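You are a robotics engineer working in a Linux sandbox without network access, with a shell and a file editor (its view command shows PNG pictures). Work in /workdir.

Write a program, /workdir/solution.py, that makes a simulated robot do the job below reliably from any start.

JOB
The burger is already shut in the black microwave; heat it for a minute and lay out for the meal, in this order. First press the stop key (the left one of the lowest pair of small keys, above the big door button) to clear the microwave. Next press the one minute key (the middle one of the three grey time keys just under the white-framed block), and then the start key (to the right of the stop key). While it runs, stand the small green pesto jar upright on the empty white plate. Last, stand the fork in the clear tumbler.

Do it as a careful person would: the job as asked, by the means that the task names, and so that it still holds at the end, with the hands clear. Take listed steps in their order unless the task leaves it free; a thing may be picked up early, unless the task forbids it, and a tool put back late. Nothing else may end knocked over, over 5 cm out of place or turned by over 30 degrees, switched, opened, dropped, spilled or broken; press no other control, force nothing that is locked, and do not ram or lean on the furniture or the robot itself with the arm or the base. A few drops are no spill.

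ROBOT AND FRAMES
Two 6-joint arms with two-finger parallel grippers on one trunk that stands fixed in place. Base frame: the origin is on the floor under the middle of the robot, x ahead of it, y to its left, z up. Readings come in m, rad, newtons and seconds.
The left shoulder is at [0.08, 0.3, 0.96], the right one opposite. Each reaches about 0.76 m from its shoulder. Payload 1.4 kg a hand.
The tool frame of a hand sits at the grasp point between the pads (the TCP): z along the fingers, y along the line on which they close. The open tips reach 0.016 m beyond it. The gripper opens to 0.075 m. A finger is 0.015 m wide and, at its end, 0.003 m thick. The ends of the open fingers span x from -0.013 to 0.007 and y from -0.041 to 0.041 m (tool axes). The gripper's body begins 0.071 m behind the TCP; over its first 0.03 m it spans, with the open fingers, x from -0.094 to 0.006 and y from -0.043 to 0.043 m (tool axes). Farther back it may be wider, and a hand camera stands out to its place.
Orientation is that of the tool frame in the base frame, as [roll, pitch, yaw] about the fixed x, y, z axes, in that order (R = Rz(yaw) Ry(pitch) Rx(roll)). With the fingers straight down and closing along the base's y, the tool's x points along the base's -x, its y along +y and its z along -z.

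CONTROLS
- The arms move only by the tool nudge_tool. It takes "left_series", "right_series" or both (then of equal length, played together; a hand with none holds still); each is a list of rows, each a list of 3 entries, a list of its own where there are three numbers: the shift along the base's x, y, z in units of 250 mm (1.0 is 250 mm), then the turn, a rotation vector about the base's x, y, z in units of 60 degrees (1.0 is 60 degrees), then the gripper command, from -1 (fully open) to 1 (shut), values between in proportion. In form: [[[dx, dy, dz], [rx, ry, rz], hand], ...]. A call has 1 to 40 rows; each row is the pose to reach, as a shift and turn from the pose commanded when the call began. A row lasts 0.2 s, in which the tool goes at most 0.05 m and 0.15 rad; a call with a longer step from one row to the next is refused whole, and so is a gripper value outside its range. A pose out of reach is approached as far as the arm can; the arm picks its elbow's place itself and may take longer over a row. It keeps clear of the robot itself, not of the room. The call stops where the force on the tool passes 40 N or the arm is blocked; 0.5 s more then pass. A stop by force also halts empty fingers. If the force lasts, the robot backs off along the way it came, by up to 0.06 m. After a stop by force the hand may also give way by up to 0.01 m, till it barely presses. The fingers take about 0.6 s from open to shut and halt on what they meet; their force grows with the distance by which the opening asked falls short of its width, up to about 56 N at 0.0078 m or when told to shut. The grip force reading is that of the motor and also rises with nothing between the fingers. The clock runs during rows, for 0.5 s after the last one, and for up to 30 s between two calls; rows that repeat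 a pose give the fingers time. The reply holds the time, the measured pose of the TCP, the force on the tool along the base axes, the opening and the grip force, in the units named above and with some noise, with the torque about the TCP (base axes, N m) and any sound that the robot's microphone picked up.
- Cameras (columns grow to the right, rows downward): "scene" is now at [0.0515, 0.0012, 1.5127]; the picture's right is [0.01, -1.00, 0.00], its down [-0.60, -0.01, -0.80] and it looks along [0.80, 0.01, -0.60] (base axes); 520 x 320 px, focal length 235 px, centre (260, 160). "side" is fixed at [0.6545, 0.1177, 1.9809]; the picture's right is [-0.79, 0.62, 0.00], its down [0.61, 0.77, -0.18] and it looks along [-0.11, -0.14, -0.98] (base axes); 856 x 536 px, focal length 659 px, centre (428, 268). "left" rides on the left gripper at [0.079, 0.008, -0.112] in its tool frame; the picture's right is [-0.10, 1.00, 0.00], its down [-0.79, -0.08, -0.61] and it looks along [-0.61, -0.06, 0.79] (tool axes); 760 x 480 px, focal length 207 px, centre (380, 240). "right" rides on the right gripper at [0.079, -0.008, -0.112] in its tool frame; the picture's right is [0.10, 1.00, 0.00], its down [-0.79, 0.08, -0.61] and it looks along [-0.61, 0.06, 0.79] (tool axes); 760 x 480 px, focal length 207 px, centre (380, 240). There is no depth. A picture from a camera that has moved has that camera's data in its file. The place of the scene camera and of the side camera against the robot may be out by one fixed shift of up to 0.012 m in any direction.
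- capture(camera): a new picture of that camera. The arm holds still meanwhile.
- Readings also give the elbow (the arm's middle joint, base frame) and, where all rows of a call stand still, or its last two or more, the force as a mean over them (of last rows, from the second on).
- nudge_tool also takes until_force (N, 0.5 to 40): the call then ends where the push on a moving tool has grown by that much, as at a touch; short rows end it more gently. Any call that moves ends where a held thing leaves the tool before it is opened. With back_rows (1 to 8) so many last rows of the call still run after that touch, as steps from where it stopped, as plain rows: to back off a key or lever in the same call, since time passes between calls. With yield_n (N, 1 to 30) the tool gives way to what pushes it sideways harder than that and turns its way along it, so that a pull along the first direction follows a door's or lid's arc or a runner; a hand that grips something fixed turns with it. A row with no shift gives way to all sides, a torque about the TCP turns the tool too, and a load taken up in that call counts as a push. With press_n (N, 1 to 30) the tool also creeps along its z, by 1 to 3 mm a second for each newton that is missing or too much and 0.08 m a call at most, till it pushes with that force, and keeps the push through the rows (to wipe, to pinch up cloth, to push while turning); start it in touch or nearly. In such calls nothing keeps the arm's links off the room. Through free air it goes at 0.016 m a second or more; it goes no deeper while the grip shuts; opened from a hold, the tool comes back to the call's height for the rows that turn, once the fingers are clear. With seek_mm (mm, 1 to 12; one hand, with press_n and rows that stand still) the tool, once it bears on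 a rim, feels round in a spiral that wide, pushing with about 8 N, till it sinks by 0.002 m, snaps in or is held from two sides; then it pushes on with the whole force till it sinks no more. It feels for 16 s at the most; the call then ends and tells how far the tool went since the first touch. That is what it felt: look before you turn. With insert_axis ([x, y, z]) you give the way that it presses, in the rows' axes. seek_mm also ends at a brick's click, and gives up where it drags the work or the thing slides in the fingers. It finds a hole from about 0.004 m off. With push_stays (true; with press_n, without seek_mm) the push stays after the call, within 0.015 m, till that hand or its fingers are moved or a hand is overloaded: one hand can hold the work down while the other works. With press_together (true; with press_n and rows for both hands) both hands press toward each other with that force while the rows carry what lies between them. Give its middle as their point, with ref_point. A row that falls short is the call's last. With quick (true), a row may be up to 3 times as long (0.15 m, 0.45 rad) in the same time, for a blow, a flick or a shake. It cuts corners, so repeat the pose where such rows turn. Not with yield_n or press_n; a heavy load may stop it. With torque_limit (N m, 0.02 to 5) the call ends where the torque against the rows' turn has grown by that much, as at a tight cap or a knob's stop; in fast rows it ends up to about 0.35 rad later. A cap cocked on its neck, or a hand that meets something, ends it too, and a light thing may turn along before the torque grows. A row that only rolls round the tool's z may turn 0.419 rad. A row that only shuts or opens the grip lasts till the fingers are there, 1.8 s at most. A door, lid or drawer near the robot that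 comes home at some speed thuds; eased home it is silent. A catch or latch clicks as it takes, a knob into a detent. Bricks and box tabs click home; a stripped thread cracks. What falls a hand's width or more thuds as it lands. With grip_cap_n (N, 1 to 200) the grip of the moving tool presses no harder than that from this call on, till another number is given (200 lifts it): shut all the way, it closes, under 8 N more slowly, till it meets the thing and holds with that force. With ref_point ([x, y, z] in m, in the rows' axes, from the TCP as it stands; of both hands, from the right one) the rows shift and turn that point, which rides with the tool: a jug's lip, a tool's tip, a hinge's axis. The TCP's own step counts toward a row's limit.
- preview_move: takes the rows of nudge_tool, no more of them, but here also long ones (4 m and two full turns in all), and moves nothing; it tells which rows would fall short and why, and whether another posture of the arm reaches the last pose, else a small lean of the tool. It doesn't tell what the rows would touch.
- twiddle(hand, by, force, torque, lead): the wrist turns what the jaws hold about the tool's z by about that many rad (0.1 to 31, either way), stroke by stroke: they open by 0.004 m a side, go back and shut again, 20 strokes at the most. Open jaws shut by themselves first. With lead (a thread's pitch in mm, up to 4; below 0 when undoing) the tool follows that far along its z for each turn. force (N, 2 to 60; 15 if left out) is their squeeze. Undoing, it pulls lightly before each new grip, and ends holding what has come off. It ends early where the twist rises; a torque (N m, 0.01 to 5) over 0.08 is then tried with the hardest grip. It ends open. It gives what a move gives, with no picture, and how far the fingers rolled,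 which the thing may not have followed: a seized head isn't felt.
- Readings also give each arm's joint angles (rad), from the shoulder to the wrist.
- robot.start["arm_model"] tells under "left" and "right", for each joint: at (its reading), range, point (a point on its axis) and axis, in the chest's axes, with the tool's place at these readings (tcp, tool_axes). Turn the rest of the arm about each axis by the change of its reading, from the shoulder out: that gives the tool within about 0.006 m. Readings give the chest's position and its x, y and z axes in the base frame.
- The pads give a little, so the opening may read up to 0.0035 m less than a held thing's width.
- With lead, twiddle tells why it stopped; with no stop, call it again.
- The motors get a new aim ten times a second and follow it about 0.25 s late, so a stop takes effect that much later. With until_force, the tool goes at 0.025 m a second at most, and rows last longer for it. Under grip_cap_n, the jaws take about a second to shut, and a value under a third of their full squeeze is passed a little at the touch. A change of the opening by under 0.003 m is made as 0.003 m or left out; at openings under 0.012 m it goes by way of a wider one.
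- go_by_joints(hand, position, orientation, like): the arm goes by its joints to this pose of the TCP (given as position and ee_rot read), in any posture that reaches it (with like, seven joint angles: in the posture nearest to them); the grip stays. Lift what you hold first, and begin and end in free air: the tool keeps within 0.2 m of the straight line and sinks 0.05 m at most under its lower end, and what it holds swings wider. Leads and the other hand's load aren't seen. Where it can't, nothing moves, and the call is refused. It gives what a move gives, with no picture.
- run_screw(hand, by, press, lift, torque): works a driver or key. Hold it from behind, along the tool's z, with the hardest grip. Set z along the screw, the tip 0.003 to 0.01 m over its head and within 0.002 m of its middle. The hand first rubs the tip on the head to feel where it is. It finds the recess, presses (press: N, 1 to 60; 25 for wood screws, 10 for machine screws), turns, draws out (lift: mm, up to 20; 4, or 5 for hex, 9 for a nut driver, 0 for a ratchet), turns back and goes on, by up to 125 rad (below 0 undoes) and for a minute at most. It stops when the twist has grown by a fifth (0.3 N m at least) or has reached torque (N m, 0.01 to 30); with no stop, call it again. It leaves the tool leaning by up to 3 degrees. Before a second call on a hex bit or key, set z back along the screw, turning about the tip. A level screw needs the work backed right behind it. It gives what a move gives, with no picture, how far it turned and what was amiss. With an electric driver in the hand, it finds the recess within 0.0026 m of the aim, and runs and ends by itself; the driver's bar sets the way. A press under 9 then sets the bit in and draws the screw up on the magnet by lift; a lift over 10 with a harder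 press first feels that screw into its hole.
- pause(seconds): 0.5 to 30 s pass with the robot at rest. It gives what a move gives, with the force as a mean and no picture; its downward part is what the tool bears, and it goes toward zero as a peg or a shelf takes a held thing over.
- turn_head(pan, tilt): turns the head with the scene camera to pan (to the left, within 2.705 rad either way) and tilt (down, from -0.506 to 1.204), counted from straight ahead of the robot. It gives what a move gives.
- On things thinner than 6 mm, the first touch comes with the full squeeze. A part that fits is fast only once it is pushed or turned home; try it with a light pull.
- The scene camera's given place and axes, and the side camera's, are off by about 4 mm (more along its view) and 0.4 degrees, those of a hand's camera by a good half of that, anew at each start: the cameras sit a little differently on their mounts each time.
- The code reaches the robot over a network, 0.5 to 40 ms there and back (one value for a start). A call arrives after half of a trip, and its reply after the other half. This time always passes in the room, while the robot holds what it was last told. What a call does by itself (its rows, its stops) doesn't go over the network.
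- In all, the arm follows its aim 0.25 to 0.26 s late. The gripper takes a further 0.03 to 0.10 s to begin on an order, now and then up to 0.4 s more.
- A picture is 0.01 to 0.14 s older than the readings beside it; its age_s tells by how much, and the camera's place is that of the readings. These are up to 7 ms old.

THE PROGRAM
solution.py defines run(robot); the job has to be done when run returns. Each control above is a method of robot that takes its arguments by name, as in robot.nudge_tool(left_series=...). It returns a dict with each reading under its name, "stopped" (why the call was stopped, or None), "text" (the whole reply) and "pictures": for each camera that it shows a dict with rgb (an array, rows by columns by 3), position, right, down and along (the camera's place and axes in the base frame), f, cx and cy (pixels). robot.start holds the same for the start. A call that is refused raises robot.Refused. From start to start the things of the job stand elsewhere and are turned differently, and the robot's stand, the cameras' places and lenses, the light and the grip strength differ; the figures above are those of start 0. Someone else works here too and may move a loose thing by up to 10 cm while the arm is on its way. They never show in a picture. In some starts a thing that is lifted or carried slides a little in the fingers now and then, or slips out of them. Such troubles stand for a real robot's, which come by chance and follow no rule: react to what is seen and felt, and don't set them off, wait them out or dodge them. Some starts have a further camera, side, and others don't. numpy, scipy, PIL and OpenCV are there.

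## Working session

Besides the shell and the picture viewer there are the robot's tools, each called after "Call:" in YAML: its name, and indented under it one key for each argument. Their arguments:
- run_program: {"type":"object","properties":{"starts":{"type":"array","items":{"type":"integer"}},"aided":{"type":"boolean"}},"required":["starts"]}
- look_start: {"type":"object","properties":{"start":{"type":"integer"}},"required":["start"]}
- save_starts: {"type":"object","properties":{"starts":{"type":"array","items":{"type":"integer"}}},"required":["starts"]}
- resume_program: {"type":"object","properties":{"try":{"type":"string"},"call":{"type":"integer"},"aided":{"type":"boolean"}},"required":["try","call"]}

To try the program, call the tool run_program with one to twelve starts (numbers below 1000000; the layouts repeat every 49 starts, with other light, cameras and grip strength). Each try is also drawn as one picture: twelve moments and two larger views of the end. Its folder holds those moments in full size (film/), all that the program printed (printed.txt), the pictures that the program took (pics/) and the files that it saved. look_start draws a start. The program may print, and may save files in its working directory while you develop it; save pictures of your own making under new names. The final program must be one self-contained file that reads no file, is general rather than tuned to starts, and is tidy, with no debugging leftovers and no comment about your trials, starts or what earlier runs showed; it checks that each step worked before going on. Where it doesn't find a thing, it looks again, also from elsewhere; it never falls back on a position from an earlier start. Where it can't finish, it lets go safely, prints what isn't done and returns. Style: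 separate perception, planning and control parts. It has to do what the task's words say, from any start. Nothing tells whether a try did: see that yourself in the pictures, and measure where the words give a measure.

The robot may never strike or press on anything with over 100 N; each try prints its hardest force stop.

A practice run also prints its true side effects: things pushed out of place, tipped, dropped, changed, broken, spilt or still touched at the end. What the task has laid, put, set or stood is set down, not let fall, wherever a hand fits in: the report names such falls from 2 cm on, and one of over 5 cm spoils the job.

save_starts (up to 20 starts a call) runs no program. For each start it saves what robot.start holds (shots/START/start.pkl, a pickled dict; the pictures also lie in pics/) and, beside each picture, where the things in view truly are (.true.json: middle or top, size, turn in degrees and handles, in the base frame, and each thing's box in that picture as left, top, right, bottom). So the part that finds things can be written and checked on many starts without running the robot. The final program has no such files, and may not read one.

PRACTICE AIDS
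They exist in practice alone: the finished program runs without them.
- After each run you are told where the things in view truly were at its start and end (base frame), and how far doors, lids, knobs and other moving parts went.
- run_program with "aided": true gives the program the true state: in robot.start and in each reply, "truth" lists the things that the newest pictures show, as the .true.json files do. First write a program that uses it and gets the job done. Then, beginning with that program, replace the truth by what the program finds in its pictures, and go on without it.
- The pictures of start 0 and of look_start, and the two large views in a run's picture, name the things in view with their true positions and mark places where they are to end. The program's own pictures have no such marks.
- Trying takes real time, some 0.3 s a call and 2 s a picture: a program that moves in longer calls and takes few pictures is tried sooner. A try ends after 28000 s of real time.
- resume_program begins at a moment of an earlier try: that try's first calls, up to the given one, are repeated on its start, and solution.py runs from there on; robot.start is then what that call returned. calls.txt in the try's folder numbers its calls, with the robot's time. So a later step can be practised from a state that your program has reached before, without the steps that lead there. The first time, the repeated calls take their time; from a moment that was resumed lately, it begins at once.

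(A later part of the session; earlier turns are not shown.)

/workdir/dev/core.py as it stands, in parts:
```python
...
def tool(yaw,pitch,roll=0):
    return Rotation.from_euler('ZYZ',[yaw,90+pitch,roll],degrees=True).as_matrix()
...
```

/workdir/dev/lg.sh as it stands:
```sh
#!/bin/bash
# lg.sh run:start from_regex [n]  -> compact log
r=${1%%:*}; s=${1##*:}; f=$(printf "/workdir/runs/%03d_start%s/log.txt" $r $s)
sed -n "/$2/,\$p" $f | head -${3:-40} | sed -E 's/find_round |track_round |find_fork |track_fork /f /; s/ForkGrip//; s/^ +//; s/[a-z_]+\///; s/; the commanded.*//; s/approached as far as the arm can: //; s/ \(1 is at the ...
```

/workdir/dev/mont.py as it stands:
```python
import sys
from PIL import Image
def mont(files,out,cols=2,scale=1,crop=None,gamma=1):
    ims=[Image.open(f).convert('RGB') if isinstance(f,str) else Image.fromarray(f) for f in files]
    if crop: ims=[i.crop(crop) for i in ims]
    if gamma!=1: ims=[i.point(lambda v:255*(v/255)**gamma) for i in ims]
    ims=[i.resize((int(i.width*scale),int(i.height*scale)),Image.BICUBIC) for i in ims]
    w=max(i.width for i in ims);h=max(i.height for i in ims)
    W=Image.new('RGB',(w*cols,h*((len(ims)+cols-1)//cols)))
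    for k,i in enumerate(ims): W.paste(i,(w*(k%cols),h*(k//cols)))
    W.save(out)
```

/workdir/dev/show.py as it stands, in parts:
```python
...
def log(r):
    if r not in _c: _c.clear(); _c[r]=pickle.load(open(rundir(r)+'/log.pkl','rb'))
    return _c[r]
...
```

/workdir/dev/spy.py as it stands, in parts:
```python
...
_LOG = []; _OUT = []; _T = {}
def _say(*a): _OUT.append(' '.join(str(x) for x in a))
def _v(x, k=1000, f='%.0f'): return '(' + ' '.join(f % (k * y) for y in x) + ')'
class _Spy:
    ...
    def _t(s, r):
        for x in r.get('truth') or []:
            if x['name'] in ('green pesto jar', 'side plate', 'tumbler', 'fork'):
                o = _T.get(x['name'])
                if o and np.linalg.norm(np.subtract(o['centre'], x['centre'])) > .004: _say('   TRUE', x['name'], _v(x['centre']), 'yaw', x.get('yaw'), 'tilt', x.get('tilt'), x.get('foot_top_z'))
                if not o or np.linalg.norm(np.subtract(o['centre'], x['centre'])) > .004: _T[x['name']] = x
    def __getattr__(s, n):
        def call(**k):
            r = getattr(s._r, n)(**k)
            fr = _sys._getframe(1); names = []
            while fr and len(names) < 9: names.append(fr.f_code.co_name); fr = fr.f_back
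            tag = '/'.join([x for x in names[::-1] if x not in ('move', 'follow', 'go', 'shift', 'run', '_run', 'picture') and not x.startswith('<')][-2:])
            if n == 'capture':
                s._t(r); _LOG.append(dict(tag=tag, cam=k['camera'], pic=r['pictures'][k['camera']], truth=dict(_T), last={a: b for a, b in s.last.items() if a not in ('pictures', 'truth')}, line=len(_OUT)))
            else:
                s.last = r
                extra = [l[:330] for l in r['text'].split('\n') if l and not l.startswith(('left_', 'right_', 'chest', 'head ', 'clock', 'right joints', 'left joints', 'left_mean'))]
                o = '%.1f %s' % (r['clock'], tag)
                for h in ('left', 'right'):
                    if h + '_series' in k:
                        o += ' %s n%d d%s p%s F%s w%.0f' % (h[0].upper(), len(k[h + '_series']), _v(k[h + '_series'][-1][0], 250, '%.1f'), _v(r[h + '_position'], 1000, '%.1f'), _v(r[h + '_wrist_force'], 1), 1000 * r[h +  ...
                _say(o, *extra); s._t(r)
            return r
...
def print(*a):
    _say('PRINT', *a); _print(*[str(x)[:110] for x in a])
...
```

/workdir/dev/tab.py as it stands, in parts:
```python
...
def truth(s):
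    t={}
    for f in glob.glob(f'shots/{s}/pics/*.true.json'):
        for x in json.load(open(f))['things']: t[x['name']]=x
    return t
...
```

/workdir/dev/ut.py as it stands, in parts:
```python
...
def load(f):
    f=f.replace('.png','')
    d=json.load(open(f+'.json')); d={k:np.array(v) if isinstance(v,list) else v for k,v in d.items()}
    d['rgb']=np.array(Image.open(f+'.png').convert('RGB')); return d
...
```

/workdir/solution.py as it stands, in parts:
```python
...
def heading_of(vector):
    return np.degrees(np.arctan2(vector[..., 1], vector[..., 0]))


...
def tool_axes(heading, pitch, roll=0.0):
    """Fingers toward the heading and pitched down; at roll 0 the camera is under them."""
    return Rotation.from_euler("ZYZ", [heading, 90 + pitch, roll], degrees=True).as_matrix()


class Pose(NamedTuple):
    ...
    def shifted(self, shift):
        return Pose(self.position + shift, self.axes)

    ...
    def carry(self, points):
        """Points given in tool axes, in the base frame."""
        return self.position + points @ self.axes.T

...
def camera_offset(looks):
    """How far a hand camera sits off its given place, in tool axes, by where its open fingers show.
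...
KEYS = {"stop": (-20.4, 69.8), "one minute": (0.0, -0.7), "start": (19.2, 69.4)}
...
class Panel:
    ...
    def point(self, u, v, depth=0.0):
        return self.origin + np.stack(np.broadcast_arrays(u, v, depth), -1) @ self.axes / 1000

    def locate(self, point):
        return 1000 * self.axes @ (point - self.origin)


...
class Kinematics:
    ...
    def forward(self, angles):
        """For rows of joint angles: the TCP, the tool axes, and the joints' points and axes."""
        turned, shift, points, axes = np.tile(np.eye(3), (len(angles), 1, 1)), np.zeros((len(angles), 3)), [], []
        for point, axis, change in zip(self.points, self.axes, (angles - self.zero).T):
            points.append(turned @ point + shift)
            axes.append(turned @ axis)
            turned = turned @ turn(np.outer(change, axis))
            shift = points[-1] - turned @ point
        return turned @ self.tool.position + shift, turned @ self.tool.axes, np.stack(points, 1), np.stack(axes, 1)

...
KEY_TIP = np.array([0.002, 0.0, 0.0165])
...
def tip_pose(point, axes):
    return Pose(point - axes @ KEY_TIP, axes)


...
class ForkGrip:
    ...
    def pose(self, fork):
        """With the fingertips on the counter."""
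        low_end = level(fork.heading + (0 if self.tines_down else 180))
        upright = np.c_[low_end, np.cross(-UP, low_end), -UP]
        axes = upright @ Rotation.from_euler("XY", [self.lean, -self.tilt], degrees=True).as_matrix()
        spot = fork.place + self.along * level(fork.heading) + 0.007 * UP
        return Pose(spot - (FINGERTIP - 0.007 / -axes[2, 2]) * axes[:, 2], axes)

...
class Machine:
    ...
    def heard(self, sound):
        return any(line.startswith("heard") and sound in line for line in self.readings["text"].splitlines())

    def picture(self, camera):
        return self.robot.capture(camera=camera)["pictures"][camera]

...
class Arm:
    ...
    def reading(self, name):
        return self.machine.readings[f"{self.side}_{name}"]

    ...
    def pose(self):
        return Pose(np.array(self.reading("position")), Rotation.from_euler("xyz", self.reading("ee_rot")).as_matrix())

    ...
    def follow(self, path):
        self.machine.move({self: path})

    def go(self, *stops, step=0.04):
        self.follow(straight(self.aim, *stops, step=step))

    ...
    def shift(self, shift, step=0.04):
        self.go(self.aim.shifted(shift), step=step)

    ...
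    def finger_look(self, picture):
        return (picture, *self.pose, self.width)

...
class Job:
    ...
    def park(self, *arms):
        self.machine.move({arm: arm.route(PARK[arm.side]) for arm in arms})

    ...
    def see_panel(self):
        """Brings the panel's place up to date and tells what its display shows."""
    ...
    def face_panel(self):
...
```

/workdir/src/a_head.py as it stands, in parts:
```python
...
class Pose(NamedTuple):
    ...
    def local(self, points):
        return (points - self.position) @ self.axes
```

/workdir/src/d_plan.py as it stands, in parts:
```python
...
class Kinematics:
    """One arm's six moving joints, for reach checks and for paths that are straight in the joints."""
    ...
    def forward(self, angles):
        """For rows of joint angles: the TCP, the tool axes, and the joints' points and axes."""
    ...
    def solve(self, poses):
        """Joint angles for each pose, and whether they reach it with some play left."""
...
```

```bash
cd /workdir; grep -n "158" runs/011_start2/log.txt | head -3; dev/lg.sh 11:2 '^3[6-9]\.' 34; grep -h "heard" runs/0*/log.txt | sed -E 's/.*heard/heard/' | sort | uniq -c; cat runs/011_start2/printed.txt | head -20
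```

```text
69:   #35 track_panel 0.87 tip(25.6 70.2 -28.9) ' 158'
213:158.3 stand_jar/place_jar R n5 d(-91.3 -56.8 109.5) p(511.6 -33.7 1076.7) F(-3 -2 -4) w75
36 press R n1 d(1 -0 -0) p(792 -299 1036) F(-12 -1 -0) w0 heard: click
37 press R n3 d(-34 10 13) p(760 -291 1035) F(11 1 -1) w0
#26 track_panel 0.96 tip(4 0 -29) ' 100'
#27 track_panel 0.96 tip(4 -0 -29) ' 100'
39 press R n4 d(-14 -15 -72) p(743 -305 977) F(-11 -0 -0) w0
#28 track_panel 0.96 tip(18 58 -42) ' 100'
40 press R n3 d(19 -7 -10) p(762 -311 966) F(-13 -1 -0) w0
#29 track_panel 0.90 tip(18 71 -23) ' 100'
41 press R n2 d(10 -4 2) p(773 -315 969) F(-9 -0 1) w0
#30 track_panel 0.85 tip(19 69 -11) ' 100'
42 press R n1 d(5 -1 1) p(778 -316 970) F(-16 -0 -0) w0
#31 track_panel 0.84 tip(18 68 -6) ' 100'
43 press R n1 d(2 -1 -0) p(781 -317 970) F(-7 -1 -0) w0
#32 track_panel 0.84 tip(18 68 -2) ' 100'
44 press R n1 d(1 -0 -0) p(783 -318 970) F(-9 0 1) w0
#33 track_panel 0.84 tip(19 68 -1) ' 100'
45 press R n1 d(1 -0 -0) p(783 -318 968) F(-9 1 0) w0
#34 track_panel 0.85 tip(18 70 -0) ' 100'
46 press R n1 d(1 -0 -0) p(784 -318 965) F(-10 1 -1) w0 heard: click
47 press R n3 d(-34 10 13) p(753 -313 970) F(8 1 -0) w0
#35 track_panel 0.87 tip(25 70 -28) ' 158'
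50 wait_until
#36 track_panel 0.88 tip(25 70 -29) ' 156'
PRINT Setback: the start key did not work.
51 set_fingers R n2 d(0 0 0) p(753 -313 969) F(6 0 -0) w0
52 steer R n3 d(-47 30 21) p(706 -281 991) F(8 1 -0) w0
56 park R n16 d(-405 -49 201) p(300 -331 1203) F(2 3 4) w0
59 travel R n13 d(343 29 -98) p(641 -302 1098) F(-7 -1 -3) w0
#38 track_panel 0.95 tip(43 -60 -139)
61 wait_until
#39 track_panel 0.96 tip(43 -61 -138) ' 144'
63 press R n7 d(107 28 -141) p(749 -271 966) F(-7 -1 0) w0
#40 track_panel 0.97 tip(-16 71 -46)
65 wait_until
     38 heard: click
Setback: the start key did not work.
Setback: the one minute key did not work.
Setback: the fork is not to be seen.
Setback: the fork is not to be seen.
Setback: the fork is not to be seen.
Setback: the fingers did not close on the thing.
Setback: the fork is not to be seen.
Not done: standing the fork in the tumbler, waiting for the microwave (the fork is not to be seen).
```

```bash
cd /workdir; cat > build.py <<'E'
import sys,glob
s=''.join(open(f).read() for f in sorted(glob.glob('/workdir/src/*.py')))
for a in sys.argv[1:]:
    if a.endswith('.py'): s+='\n'+open(a).read()
if 'final' not in sys.argv: s+=open('/workdir/dev/spy.py').read()
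open('/workdir/solution.py','w').write(s); compile(s,'s','exec')
E
python - <<'E'
import re
s=open('/workdir/dev/spy.py').read()
s=s.replace("""                s._t(r); _LOG.append(""","""                if 'heard' in r.get('text', ''): _say('   CAPTURE', [l for l in r['text'].split('\\n') if 'heard' in l])
                s._t(r); _LOG.append(""")
open('/workdir/dev/spy.py','w').write(s)
E
cat > dev/exp_keys.py <<'E'
def run(robot):
    job = Job(robot); m = job.machine; arm = job.right
    arms, start = (job.left, job.right), robot.start
    looks = [arm.finger_look(start["pictures"]["right"])]
    job.park(*arms)
    arm.camera_offset = camera_offset(looks + [arm.finger_look(m.picture("right"))])[0]
    job.face_panel()
    def secs(t):
        try: return int(t[:2].strip() or 0) * 60 + int(t[2:])
        except ValueError: return -999
    def tipnow():
        shown = job.see_panel(); return job.panel.locate(arm.pose.carry(KEY_TIP)), shown
    last = [0, m.clock]
    def one(key, pitch, d, up, hold, look=False):
        target = np.array(KEYS[key]); axes = tool_axes(heading_of(job.panel.axes[2]) - 16, pitch, 95)
        arm.go(*(tip_pose(job.panel.point(*target, depth), axes) for depth in (-54, -46, -38)))
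        for _ in range(8):
            tip, shown = tipnow()
            miss, gap = target - (0, 1.2) - tip[:2], -tip[2]
            if gap < 4.5: break
            arm.shift(np.r_[miss * (0.9 if gap > 8 else 0.5), max(1.3, 0.55 * gap)] @ job.panel.axes / 1000, step=0.01)
        A = job.panel.axes / 1000; a = arm.aim
        pre = a.shifted(np.r_[0, 0, gap] @ A); deep = a.shifted(np.r_[0, -up, gap + d] @ A)
        back = [deep.shifted(np.r_[0, -4 * k, -12 * k] @ A) for k in (1, 2, 3)]
        inn = None
        if look:
            arm.follow([pre, deep]); c = m.heard('click'); inn = tipnow()[0]; F = arm.reading('wrist_force'); arm.follow(back); c = (c, m.heard('click'))
        else:
            arm.follow([pre, deep] + [deep] * hold + back); c = m.heard('click')
        after, shown = tipnow()
        s = secs(shown); n = (s - max(0, last[0] - (m.clock - last[1]))) / 60; last[:] = s, m.clock
        _say('RES', key, 'pitch', pitch, 'd', d, 'up', up, 'hold', hold, 'pre', _v(tip - np.r_[target, 0], 1, '%.1f'), 'in', None if inn is None else _v(inn - np.r_[target, 0], 1, '%.1f') + _v(F, 1), 'click', c, repr(shown), 'n %.1f' % n, 'elbow %.2f' % arm.reading('joint angles')[3])
    for pitch in (20, 10):
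        for d, up, hold, look in [(2, 0, 1, True), (3, 0, 1, True), (3, 4, 1, True), (5, 6, 1, True), (2, 0, 1, False), (3, 0, 0, False), (3, 0, 1, False), (3, 4, 1, False), (4, 4, 0, False), (4, 4, 1, False), (5, 6, 1, False)]:
            one('start', pitch, d, up, hold, look)
E
python build.py dev/exp_keys.py
```

```text
(no output)
```

Call:
run_program:
  starts: [2,8]
  aided: true

```text
start 2: the program ran to its end; ended at 164 s after 246 calls; force stops 0; side effects: none; picture: runs/012_start2/film.png
truly, at the start (base frame, m): stop key middle [0.804, -0.289, 0.976], slid to -0.0 (shut 0.0, open 0.001); one min key middle [0.798, -0.309, 1.046], slid to -0.0 (shut 0.0, open 0.001); start key middle [0.793, -0.327, 0.977], slid to -0.0 (shut 0.0, open 0.001); green pesto jar middle [0.467, -0.176, 0.943], turned 132.0 degrees; side plate middle [0.585, 0.017, 0.91], turned -90.0 degrees; fork middle [0.442, 0.192, 0.911], turned -19.0 degrees; tumbler middle [0.59, 0.21, 0.946], turned -90.0 degrees; lid middle [0.467, -0.176, 0.983], turned 132.0 degrees; top drawer middle [0.592, 0.467, 0.779], slid to 0.0 (shut 0.0, open 0.475); second drawer middle [0.592, 0.467, 0.635], slid to 0.0 (shut 0.0, open 0.475); right cupboard door middle [0.394, -0.135, 0.51], turned to 0.0 degrees (shut 0.0, open 108.0); pasta bag middle [0.714, -0.409, 0.962], turned -180.0 degrees
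truly, at the end (base frame, m): stop key middle [0.804, -0.289, 0.976], slid to -0.0 (shut 0.0, open 0.001); one min key middle [0.798, -0.309, 1.046], slid to -0.0 (shut 0.0, open 0.001); start key middle [0.793, -0.327, 0.977], slid to -0.0 (shut 0.0, open 0.001); green pesto jar middle [0.467, -0.176, 0.943], turned 132.0 degrees; side plate middle [0.585, 0.017, 0.91], turned -90.0 degrees; fork middle [0.442, 0.192, 0.911], turned -19.0 degrees; tumbler middle [0.59, 0.21, 0.946], turned -90.0 degrees; time of day key middle [0.794, -0.324, 0.997], slid to -0.0 (shut 0.0, open 0.001); weight up key middle [0.794, -0.324, 1.012], slid to -0.0 (shut 0.0, open 0.001); countdown key middle [0.802, -0.293, 0.997], slid to -0.0 (shut 0.0, open 0.001); weight down key middle [0.802, -0.293, 1.012], slid to -0.0 (shut 0.0, open 0.001); cook power key middle [0.798, -0.309, 1.031], slid to -0.0 (shut 0.0, open 0.001); door release button middle [0.802, -0.308, 0.93], slid to -0.0 (shut 0.0, open 0.007); ten sec key middle [0.792, -0.329, 1.046], slid to -0.0 (shut 0.0, open 0.001); ten min key middle [0.804, -0.288, 1.046], slid to -0.0 (shut 0.0, open 0.001); ready meal key middle [0.792, -0.329, 1.065], slid to -0.0 (shut 0.0, open 0.001)
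truly, parts that move: stop key slides from 0 (shut) to 1 (open) mm: -0 at the start, -0 to -0 on the way, -0 at the end; one min key slides from 0 (shut) to 1 (open) mm: -0 at the start, -0 to -0 on the way, -0 at the end; start key slides from 0 (shut) to 1 (open) mm: -0 at the start, -0 to 0.8 on the way, -0 at the end; top drawer slides from 0 (shut) to 475 (open) mm: 0 at the start, 0 to 0 on the way, 0 at the end; second drawer slides from 0 (shut) to 475 (open) mm: 0 at the start, 0 to 0 on the way, 0 at the end; right cupboard door turns from 0 (shut) to 108 (open) degrees: 0 at the start, 0 to 0 on the way, 0 at the end; thaw by weight key slides from 0 (shut) to 1 (open) mm: -0 at the start, -0 to -0 on the way, -0 at the end; pizza key slides from 0 (shut) to 1 (open) mm: -0 at the start, -0 to -0 on the way, -0 at the end

start 8: the program ran to its end; ended at 173 s after 246 calls; force stops 0; side effects: none; picture: runs/012_start8/film.png
truly, at the start (base frame, m): stop key middle [0.804, -0.289, 0.976], slid to -0.0 (shut 0.0, open 0.001); one min key middle [0.798, -0.309, 1.046], slid to -0.0 (shut 0.0, open 0.001); start key middle [0.793, -0.327, 0.977], slid to -0.0 (shut 0.0, open 0.001); green pesto jar middle [0.516, -0.209, 0.943], turned 148.0 degrees; side plate middle [0.588, 0.017, 0.91], turned -83.0 degrees; fork middle [0.484, 0.286, 0.911], turned 82.0 degrees; tumbler middle [0.608, 0.206, 0.946], turned 168.0 degrees; lid middle [0.516, -0.209, 0.983], turned 148.0 degrees; top drawer middle [0.592, 0.467, 0.779], slid to 0.0 (shut 0.0, open 0.475); second drawer middle [0.592, 0.467, 0.635], slid to 0.0 (shut 0.0, open 0.475); right cupboard door middle [0.394, -0.135, 0.51], turned to 0.0 degrees (shut 0.0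, open 108.0); pasta bag middle [0.714, -0.409, 0.962], turned -180.0 degrees
truly, at the end (base frame, m): stop key middle [0.804, -0.289, 0.976], slid to -0.0 (shut 0.0, open 0.001); one min key middle [0.798, -0.309, 1.046], slid to -0.0 (shut 0.0, open 0.001); start key middle [0.793, -0.327, 0.977], slid to -0.0 (shut 0.0, open 0.001); green pesto jar middle [0.504, -0.204, 0.943], turned 128.0 degrees; side plate middle [0.588, 0.017, 0.91], turned -83.0 degrees; fork middle [0.484, 0.286, 0.911], turned 82.0 degrees; tumbler middle [0.608, 0.206, 0.946], turned 168.0 degrees; time of day key middle [0.794, -0.324, 0.997], slid to -0.0 (shut 0.0, open 0.001); weight up key middle [0.794, -0.324, 1.012], slid to -0.0 (shut 0.0, open 0.001); countdown key middle [0.802, -0.293, 0.997], slid to -0.0 (shut 0.0, open 0.001); weight down key middle [0.802, -0.293, 1.012], slid to -0.0 (shut 0.0, open 0.001); cook power key middle [0.798, -0.309, 1.031], slid to -0.0 (shut 0.0, open 0.001); door release button middle [0.802, -0.308, 0.93], slid to -0.0 (shut 0.0, open 0.007); ten sec key middle [0.792, -0.329, 1.046], slid to -0.0 (shut 0.0, open 0.001); ten min key middle [0.804, -0.288, 1.046], slid to -0.0 (shut 0.0, open 0.001); ready meal key middle [0.792, -0.329, 1.065], slid to -0.0 (shut 0.0, open 0.001)
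truly, parts that move: stop key slides from 0 (shut) to 1 (open) mm: -0 at the start, -0 to -0 on the way, -0 at the end; one min key slides from 0 (shut) to 1 (open) mm: -0 at the start, -0 to -0 on the way, -0 at the end; start key slides from 0 (shut) to 1 (open) mm: -0 at the start, -0 to 0.8 on the way, -0 at the end; top drawer slides from 0 (shut) to 475 (open) mm: 0 at the start, 0 to 0 on the way, 0 at the end; second drawer slides from 0 (shut) to 475 (open) mm: 0 at the start, 0 to 0 on the way, 0 at the end; right cupboard door turns from 0 (shut) to 108 (open) degrees: 0 at the start, 0 to 0 on the way, 0 at the end; pizza key slides from 0 (shut) to 1 (open) mm: -0 at the start, -0 to -0 on the way, -0 at the end; thaw by weight key slides from 0 (shut) to 1 (open) mm: -0 at the start, -0 to -0 on the way, -0 at the end
```

```bash
cd /workdir; grep -h "RES\|CAPTURE\|TRUE\|EXC" runs/012_start2/log.txt | sed 's/RES start //'; echo; grep -h "RES\|CAPTURE\|TRUE\|EXC" runs/012_start8/log.txt| sed 's/RES start //'
```

```text
pitch 20 d 2 up 0 hold 1 pre (-0.6 -1.4 -4.2) in (-1.7 4.6 0.1)(-12 -1 0) click (True, False) ' 059' n 1.0 elbow 1.15
pitch 20 d 3 up 0 hold 1 pre (-0.3 -0.5 -3.3) in (-1.0 7.1 0.2)(-13 0 -0) click (True, False) ' 151' n 1.0 elbow 1.15
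pitch 20 d 3 up 4 hold 1 pre (-1.5 -1.4 -4.2) in (-1.8 2.2 0.3)(-13 1 0) click (True, False) ' 244' n 1.0 elbow 1.13
pitch 20 d 5 up 6 hold 1 pre (-0.5 -2.4 -3.3) in (-2.5 8.8 0.4)(-21 0 -1) click (True, False) ' 337' n 1.0 elbow 1.12
pitch 20 d 2 up 0 hold 1 pre (-0.7 -0.2 -4.5) in None click True ' 430' n 1.0 elbow 1.15
pitch 20 d 3 up 0 hold 0 pre (0.8 -1.8 -3.6) in None click False ' 424' n 0.0 elbow 1.16
pitch 20 d 3 up 0 hold 1 pre (-0.5 0.5 -3.9) in None click True ' 517' n 1.0 elbow 1.16
pitch 20 d 3 up 4 hold 1 pre (-0.0 -0.3 -3.4) in None click True ' 610' n 1.0 elbow 1.14
pitch 20 d 4 up 4 hold 0 pre (-0.4 -0.9 -4.1) in None click True ' 704' n 1.0 elbow 1.14
pitch 20 d 4 up 4 hold 1 pre (-0.4 -0.9 -4.2) in None click True ' 757' n 1.0 elbow 1.14
pitch 20 d 5 up 6 hold 1 pre (1.1 -0.6 -3.2) in None click True ' 850' n 1.0 elbow 1.13
pitch 10 d 2 up 0 hold 1 pre (-0.8 -0.3 -3.8) in (-0.2 -0.7 0.4)(-13 0 2) click (True, False) ' 943' n 1.0 elbow 1.29
pitch 10 d 3 up 0 hold 1 pre (-0.3 -2.2 -4.1) in (-0.6 -1.8 0.5)(-19 0 2) click (True, False) '1036' n 1.0 elbow 1.28
pitch 10 d 3 up 4 hold 1 pre (-0.6 0.0 -3.1) in (-0.6 -0.1 0.8)(-18 1 1) click (True, False) '1129' n 1.0 elbow 1.27
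pitch 10 d 5 up 6 hold 1 pre (0.1 -0.6 -3.9) in (0.7 -1.1 0.6)(-24 1 1) click (True, False) '1221' n 1.0 elbow 1.26
pitch 10 d 2 up 0 hold 1 pre (-0.9 -0.6 -3.7) in None click True '1315' n 1.0 elbow 1.29
pitch 10 d 3 up 0 hold 0 pre (-0.6 -1.6 -4.5) in None click True '1408' n 1.0 elbow 1.28
pitch 10 d 3 up 0 hold 1 pre (-0.3 -0.9 -4.2) in None click True '1501' n 1.0 elbow 1.28
pitch 10 d 3 up 4 hold 1 pre (-1.0 -1.6 -4.5) in None click True '1554' n 1.0 elbow 1.27
pitch 10 d 4 up 4 hold 0 pre (0.8 -0.4 -3.9) in None click True '1648' n 1.0 elbow 1.26
pitch 10 d 4 up 4 hold 1 pre (-1.1 -0.8 -3.9) in None click True '1741' n 1.0 elbow 1.27
pitch 10 d 5 up 6 hold 1 pre (-1.3 -0.6 -3.8) in None click True '1834' n 1.0 elbow 1.26

pitch 20 d 2 up 0 hold 1 pre (-1.1 -0.8 -3.6) in (-1.9 2.5 0.2)(-5 -0 0) click (True, False) ' 059' n 1.0 elbow 1.20
pitch 20 d 3 up 0 hold 1 pre (0.3 -0.5 -3.6) in (-0.6 3.3 0.2)(-11 0 -0) click (True, False) ' 151' n 1.0 elbow 1.21
pitch 20 d 3 up 4 hold 1 pre (0.1 -0.7 -3.2) in (-0.4 -1.1 -0.1)(-11 0 -0) click (True, False) ' 243' n 1.0 elbow 1.20
pitch 20 d 5 up 6 hold 1 pre (0.1 0.5 -3.4) in (-1.6 1.8 0.3)(-13 0 -0) click (True, False) ' 336' n 1.0 elbow 1.18
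pitch 20 d 2 up 0 hold 1 pre (-0.4 -0.2 -3.8) in None click True ' 429' n 1.0 elbow 1.21
pitch 20 d 3 up 0 hold 0 pre (-0.6 -1.4 -3.1) in None click True ' 522' n 1.0 elbow 1.21
pitch 20 d 3 up 0 hold 1 pre (-0.7 -1.1 -4.0) in None click True ' 615' n 1.0 elbow 1.20
pitch 20 d 3 up 4 hold 1 pre (0.0 -0.6 -3.6) in None click True ' 708' n 1.0 elbow 1.19
pitch 20 d 4 up 4 hold 0 pre (0.4 0.2 -3.7) in None click True ' 802' n 1.0 elbow 1.18
pitch 20 d 4 up 4 hold 1 pre (-1.0 -1.4 -2.9) in None click True ' 855' n 1.0 elbow 1.19
pitch 20 d 5 up 6 hold 1 pre (-0.4 -0.9 -3.5) in None click True ' 948' n 1.0 elbow 1.17
pitch 10 d 2 up 0 hold 1 pre (0.3 -1.2 -3.7) in (0.1 -0.7 0.6)(-11 0 0) click (True, False) '1040' n 1.0 elbow 1.37
pitch 10 d 3 up 0 hold 1 pre (-0.4 0.2 -3.5) in (-1.0 -0.1 -0.2)(-16 1 1) click (True, False) '1132' n 1.0 elbow 1.37
   TRUE green pesto jar (511 -211 943) yaw 140.0 tilt 0 [0.9, 0.986]
pitch 10 d 3 up 4 hold 1 pre (-0.3 -0.5 -3.2) in (-0.3 -1.8 0.1)(-16 1 0) click (True, False) '1225' n 1.0 elbow 1.37
pitch 10 d 5 up 6 hold 1 pre (-1.3 -1.0 -4.2) in (-0.7 -2.1 0.1)(-18 1 1) click (True, False) '1317' n 1.0 elbow 1.35
   TRUE green pesto jar (507 -208 943) yaw 134.0 tilt 0 [0.9, 0.986]
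pitch 10 d 2 up 0 hold 1 pre (0.5 0.1 -3.5) in None click True '1409' n 1.0 elbow 1.38
pitch 10 d 3 up 0 hold 0 pre (0.2 -0.7 -4.0) in None click True '1502' n 1.0 elbow 1.36
   TRUE green pesto jar (504 -205 943) yaw 129.0 tilt 0 [0.9, 0.986]
pitch 10 d 3 up 0 hold 1 pre (0.5 -0.0 -4.1) in None click True '1555' n 1.0 elbow 1.37
pitch 10 d 3 up 4 hold 1 pre (-0.1 -0.3 -3.3) in None click True '1648' n 1.0 elbow 1.36
pitch 10 d 4 up 4 hold 0 pre (-0.4 -0.3 -4.1) in None click True '1741' n 1.0 elbow 1.35
pitch 10 d 4 up 4 hold 1 pre (-0.2 -0.4 -3.1) in None click True '1834' n 1.0 elbow 1.37
pitch 10 d 5 up 6 hold 1 pre (-0.9 -1.4 -3.6) in None click True '1927' n 1.0 elbow 1.34
```

```bash
cd /workdir; cat > dev/t_fore.py <<'E'
import sys; sys.path.insert(0,'/workdir/dev')
from show import *
st=pickle.load(open('/workdir/shots/8/start.pkl','rb'))
K=Kinematics(st,'right')
print(np.round(K.points,3)); print(K.tool.local(K.points).round(3))
L=log('12:8')
for i,l in enumerate(L):
    if l['cam']!='right' or i<80 or i>100: continue
    P=pose(l,'right'); a,ok=K.solve([P]); j=K.forward(a)[2][0]
    jar=np.array(l['truth']['green pesto jar']['centre'])
    print(i,P.position.round(3),j[3].round(3),j[4].round(3),j[2].round(3),jar.round(3))
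E
python dev/t_fore.py; grep -n -B3 "TRUE green" runs/012_start8/log.txt | cut -c1-150
```

```text
[[ 0.06  -0.3    0.919]
 [ 0.08  -0.3    0.96 ]
 [ 0.116 -0.3    1.222]
 [ 0.35  -0.301  1.125]
 [ 0.389 -0.302  1.051]
 [ 0.35  -0.301  1.016]]
[[ 0.247  0.001 -0.036]
 [ 0.226  0.001 -0.077]
 [ 0.189  0.001 -0.338]
 [-0.044  0.    -0.24 ]
 [-0.084 -0.    -0.166]
 [-0.044  0.    -0.131]]
80 [ 0.775 -0.327  0.988] [ 0.54 -0.28  1.03] [ 0.621 -0.276  1.053] [ 0.3   -0.29   1.106] [ 0.511 -0.211  0.943]
81 [ 0.744 -0.323  0.987] [ 0.51  -0.277  1.032] [ 0.591 -0.273  1.053] [ 0.279 -0.289  1.133] [ 0.511 -0.211  0.943]
82 [ 0.736 -0.312  0.998] [ 0.5   -0.268  1.034] [ 0.58  -0.262  1.059] [ 0.272 -0.285  1.141] [ 0.511 -0.211  0.943]
83 [ 0.758 -0.317  0.986] [ 0.522 -0.272  1.023] [ 0.602 -0.267  1.047] [ 0.29  -0.286  1.12 ] [ 0.511 -0.211  0.943]
84 [ 0.766 -0.323  0.987] [ 0.53  -0.277  1.024] [ 0.611 -0.274  1.048] [ 0.295 -0.289  1.114] [ 0.511 -0.211  0.943]
85 [ 0.77  -0.324  0.988] [ 0.535 -0.278  1.025] [ 0.615 -0.274  1.049] [ 0.297 -0.289  1.11 ] [ 0.511 -0.211  0.943]
86 [ 0.775 -0.326  0.988] [ 0.541 -0.279  1.033] [ 0.622 -0.275  1.055] [ 0.3   -0.289  1.106] [ 0.511 -0.211  0.943]
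87 [ 0.746 -0.324  0.989] [ 0.512 -0.277  1.034] [ 0.593 -0.273  1.056] [ 0.28  -0.289  1.132] [ 0.511 -0.211  0.943]
88 [ 0.736 -0.313  0.998] [ 0.5   -0.268  1.035] [ 0.58  -0.263  1.059] [ 0.272 -0.285  1.141] [ 0.507 -0.208  0.943]
89 [ 0.757 -0.317  0.986] [ 0.522 -0.272  1.024] [ 0.602 -0.267  1.048] [ 0.289 -0.286  1.121] [ 0.507 -0.208  0.943]
90 [ 0.766 -0.322  0.987] [ 0.531 -0.276  1.024] [ 0.611 -0.272  1.049] [ 0.295 -0.288  1.113] [ 0.507 -0.208  0.943]
91 [ 0.77  -0.326  0.986] [ 0.535 -0.279  1.024] [ 0.615 -0.276  1.048] [ 0.298 -0.29   1.11 ] [ 0.507 -0.208  0.943]
92 [ 0.743 -0.322  0.982] [ 0.508 -0.277  1.027] [ 0.589 -0.273  1.049] [ 0.28  -0.289  1.133] [ 0.507 -0.208  0.943]
93 [ 0.736 -0.313  0.996] [ 0.5   -0.269  1.034] [ 0.581 -0.263  1.058] [ 0.272 -0.285  1.141] [ 0.507 -0.208  0.943]
94 [ 0.757 -0.318  0.986] [ 0.522 -0.272  1.023] [ 0.602 -0.268  1.047] [ 0.289 -0.286  1.121] [ 0.507 -0.208  0.943]
95 [ 0.766 -0.323  0.987] [ 0.53  -0.277  1.025] [ 0.61  -0.273  1.049] [ 0.294 -0.288  1.114] [ 0.507 -0.208  0.943]
96 [ 0.77  -0.326  0.987] [ 0.534 -0.279  1.025] [ 0.615 -0.276  1.049] [ 0.297 -0.289  1.11 ] [ 0.507 -0.208  0.943]
97 [ 0.746 -0.323  0.983] [ 0.512 -0.277  1.028] [ 0.593 -0.273  1.05 ] [ 0.281 -0.289  1.131] [ 0.507 -0.208  0.943]
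98 [ 0.736 -0.312  0.998] [ 0.5   -0.267  1.035] [ 0.58  -0.262  1.059] [ 0.272 -0.284  1.141] [ 0.504 -0.205  0.943]
99 [ 0.757 -0.318  0.986] [ 0.522 -0.272  1.023] [ 0.602 -0.268  1.047] [ 0.289 -0.286  1.121] [ 0.504 -0.205  0.943]
100 [ 0.766 -0.323  0.988] [ 0.53  -0.277  1.025] [ 0.61  -0.273  1.05 ] [ 0.294 -0.288  1.114] [ 0.504 -0.205  0.943]
163-   #75 track_panel 0.97 tip(27.9 76.8 -29.1) '1132'
164-RES start pitch 10 d 3 up 0 hold 1 pre (-0.4 0.2 -3.5) in (-1.0 -0.1 -0.2)(-16 1 1) click (True, False) '1132' n 1.0 elbow 1.37
165-108.6 _run_code/one R n3 d(-5.5 7.0 -2.2) p(735.2 -312.9 995.3) F(-12 -0 1) w0
166:   TRUE green pesto jar (511 -211 943) yaw 140.0 tilt 0 [0.9, 0.986]
--
190-   #87 track_panel 0.91 tip(28.4 68.4 -26.5) '1317'
191-RES start pitch 10 d 5 up 6 hold 1 pre (-1.3 -1.0 -4.2) in (-0.7 -2.1 0.1)(-18 1 1) click (True, False) '1317' n 1.0 elbow 1.35
192-124.2 _run_code/one R n3 d(-7.3 7.9 -9.9) p(735.9 -312.6 997.7) F(-8 1 2) w0
193:   TRUE green pesto jar (507 -208 943) yaw 134.0 tilt 0 [0.9, 0.986]
--
213-   #97 track_panel 0.91 tip(27.4 74.3 -27.1) '1502'
214-RES start pitch 10 d 3 up 0 hold 0 pre (0.2 -0.7 -4.0) in None click True '1502' n 1.0 elbow 1.36
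215-138.9 _run_code/one R n3 d(-6.7 7.2 -3.7) p(735.7 -311.5 998.2) F(-7 0 1) w0
216:   TRUE green pesto jar (504 -205 943) yaw 129.0 tilt 0 [0.9, 0.986]
```

```bash
cd /workdir; ls runs/012_start8/film; python - <<'E'
from PIL import Image
import glob
f=sorted(glob.glob('/workdir/runs/012_start8/film/*'))
print([Image.open(x).size for x in f])
E
```

```text
00_0s.png
01_11s.png
02_22s.png
03_39s.png
04_51s.png
05_71s.png
06_85s.png
07_101s.png
08_113s.png
09_134s.png
10_150s.png
11_173s.png
[(640, 400), (640, 400), (640, 400), (640, 400), (640, 400), (640, 400), (640, 400), (640, 400), (640, 400), (640, 400), (640, 400), (640, 400)]
```

```bash
cd /workdir
cat dev/t_plan.py; cat dev/t_ftr.py; cat dev/tab.py | head -30
```

```text
import sys,pickle,time; sys.path[:0]=['/workdir','/workdir/dev']
from solution import *
import solution as S
from tab import truth
for s in range(49):
    d=pickle.load(open(f'shots/{s}/start.pkl','rb')); T=truth(s); L,R=Kinematics(d,'left'),Kinematics(d,'right')
    P={k:at_height(T[n]['centre'],.9) for k,n in dict(jar='green pesto jar',plate='side plate',tumbler='tumbler',fork='fork').items()}
    ob=lambda *n:[Obstacle(P[k],*SIZES[k]) for k in n]
    t=time.time(); o=f'{s} '
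    try:
        a=plan_jar_grip(R,P['jar'],P['plate'],ob('plate','tumbler')); o+='jar p%.0f sw%.0f '%(-np.degrees(np.arcsin(a[2,2])),heading_of(a[:,2])-R.heading_to(P['jar']))
        p=plan_set_down(R,jar_pose(P['jar'],a),P['jar'],P['plate'],ob('tumbler')); o+='off%.0f '%(1000*apart(p.backed(.008).position,P['plate']))
        P['jar']=P['plate']; f=Sighting(P['fork'],T['fork']['yaw'],1); g=plan_fork_grip(L,f,ob('tumbler','jar','plate')); p=g.pose(f)
        o+='%s t%d l%d cl%.0f '%('T' if g.tines_down else 'H',g.tilt,g.lean,1000*clearance([p,g.overlook(f,.05)],FORK_OPENING,ob('tumbler','jar')))
        q=plan_insertion(L,(fork_spine(f)-p.position)@p.axes,P['tumbler'],ob('jar','plate')); o+='low%.0f p%.0f sw%.0f'%(1000*q.carry(hand_points(0))[:,2].min()-900,-np.degrees(np.arcsin(q.axes[2,2])),heading_of(q.axes[:,2])-L.heading_to(P['tumbler']))
    except Failure as e: o+=str(e)
    print(o.replace(' sw0','').replace(' sw-0','').replace('off0 ',''))
print(time.time()-t, R.solve([PARK['right']]),R.limits)
from show import *
for r,ii in (('9:0',(44,45,46,47)),('9:4',(48,49,50,51)),('7:0',(49,50))):
    L=log(r)
    for i in ii:
        t=L[i]['truth']['fork']; v=mkview(L[i],r); p=at_height(t['centre'],.9); o=f'{r} {i}'
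        for d in ([0,0,0],[.012,.008,0],[-.012,-.008,0],[.05,0,0]):
            s=track_fork(v,Sighting(p+d,t['yaw'],1)); o+=' | %s %.0f %.2f'%((1000*(s.place-p)).round().astype(int),s.heading-t['yaw'],s.score)
        print(o)
import json,pickle,glob,numpy as np
def truth(s):
    t={}
    for f in glob.glob(f'shots/{s}/pics/*.true.json'):
        for x in json.load(open(f))['things']: t[x['name']]=x
    return t
if __name__=='__main__':
  for s in range(25,60):
    d=pickle.load(open(f'shots/{s}/start.pkl','rb'))
    t=truth(s)
    f=lambda n:'%.3f %6.3f'%tuple(t[n]['centre'][:2]) if n in t else 'none'
    k=t.get('stop key') or t.get('start key') or t.get('one min key')
    print(s,k and (k['name'],k['centre'],'%.0f'%np.degrees(np.arctan2(k['axis'][1],k['axis'][0]))),'| jar',f('green pesto jar'),'| pl',f('side plate'),'| tu',f('tumbler'),'| fk',f('fork'),t['fork']['yaw'],'side' in d['pictures'], d['pictures']['scene']['f'],d['pictures']['scene']['position'],d['pictures']['left']['f'])
```

```bash
cd /workdir; python - <<'E'
import sys; sys.path[:0]=['dev']
from tab import truth
import numpy as np
o=[]
for s in range(49):
    t=truth(s); f=lambda n:'%3.0f %4.0f'%tuple(1000*np.array(t[n]['centre'][:2]))
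    o.append('%2d j %s p %s t %s f %s %4.0f'%(s,f('green pesto jar'),f('side plate'),f('tumbler'),f('fork'),t['fork']['yaw']))
for i in range(25): print(o[i],' |',o[i+25] if i+25<49 else '')
E
```

```text
 0 j 568 -170 p 533    7 t 546  201 f 523  346    0  | 25 j 538 -308 p 464  -69 t 559  230 f 386  216  101
 1 j 505 -189 p 490   -5 t 497  311 f 579  196 -165  | 26 j 578 -245 p 608  -87 t 529  112 f 369  275   83
 2 j 467 -176 p 585   17 t 590  210 f 442  192  -19  | 27 j 501 -237 p 483  -14 t 597  227 f 494  286 -108
 3 j 415 -231 p 461  -24 t 609  206 f 445  298 -132  | 28 j 592 -200 p 466   -2 t 543  164 f 464  356  152
 4 j 503 -165 p 488   24 t 534  310 f 347  259  102  | 29 j 497 -361 p 541 -172 t 534  117 f 450  247  158
 5 j 535 -206 p 584   13 t 590  240 f 465  367  -30  | 30 j 366 -180 p 554  -78 t 536  291 f 324   77   90
 6 j 431 -316 p 493  -98 t 538  214 f 415  197  116  | 31 j 595 -153 p 560   45 t 604  219 f 446  359  118
 7 j 560 -264 p 529 -100 t 519  111 f 413  224  109  | 32 j 508 -289 p 445 -101 t 523   96 f 331  172  -82
 8 j 516 -209 p 588   17 t 608  206 f 484  286   82  | 33 j 554 -357 p 517 -120 t 553  182 f 361  217  104
 9 j 532 -276 p 454   18 t 600  264 f 478  294  -74  | 34 j 401 -198 p 473   29 t 590  210 f 480  329  -31
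10 j 453 -212 p 507    4 t 592  337 f 397  286 -114  | 35 j 384 -317 p 397 -154 t 540  110 f 452  147   76
11 j 496 -171 p 527   65 t 610  258 f 451  300   33  | 36 j 590 -265 p 472   23 t 591  223 f 426  257  152
12 j 589 -247 p 547   31 t 603  234 f 501  301   81  | 37 j 599 -202 p 486   21 t 608  281 f 487  282  111
13 j 510 -339 p 494  -20 t 535  250 f 357  273 -114  | 38 j 524 -289 p 472   -4 t 590  210 f 433  295  134
14 j 524 -254 p 531  -42 t 586  267 f 442  207 -117  | 39 j 553 -180 p 468   22 t 593  308 f 448  362   48
15 j 450 -123 p 583   45 t 590  210 f 543  292 -172  | 40 j 586 -152 p 570   30 t 482  200 f 517  335  156
16 j 363 -269 p 542  -49 t 534  206 f 399  193  -80  | 41 j 411 -229 p 526    0 t 559  302 f 513  199 -173
17 j 389 -248 p 414  -83 t 517  221 f 406  140  -71  | 42 j 550 -175 p 472  -12 t 499  196 f 358  215   53
18 j 599 -292 p 452  -55 t 590  110 f 465  192  112  | 43 j 561 -274 p 542   26 t 600  209 f 454  343   51
19 j 537 -274 p 594 -110 t 555  203 f 465  323   86  | 44 j 510 -185 p 460   41 t 590  210 f 551  313  169
20 j 388 -120 p 511   48 t 444  298 f 345  216 -105  | 45 j 475 -190 p 580   16 t 586  229 f 482  282  -76
21 j 463 -228 p 457    1 t 540  210 f 477  339  -12  | 46 j 528 -259 p 511   29 t 591  230 f 456  338 -175
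22 j 475 -273 p 532  -83 t 590  110 f 433  118  137  | 47 j 585 -225 p 480   13 t 531  209 f 516  315  -15
23 j 510 -206 p 455   39 t 587  326 f 466  225  175  | 48 j 522  -18 p 601  141 t 592  302 f 388  246  114
24 j 416 -208 p 518  -15 t 590  160 f 409  225  104  | 
```

```bash
cd /workdir/dev; python show.py 2 0.8 11:48 50m 53m 56 58
```

```text
(no output)
```

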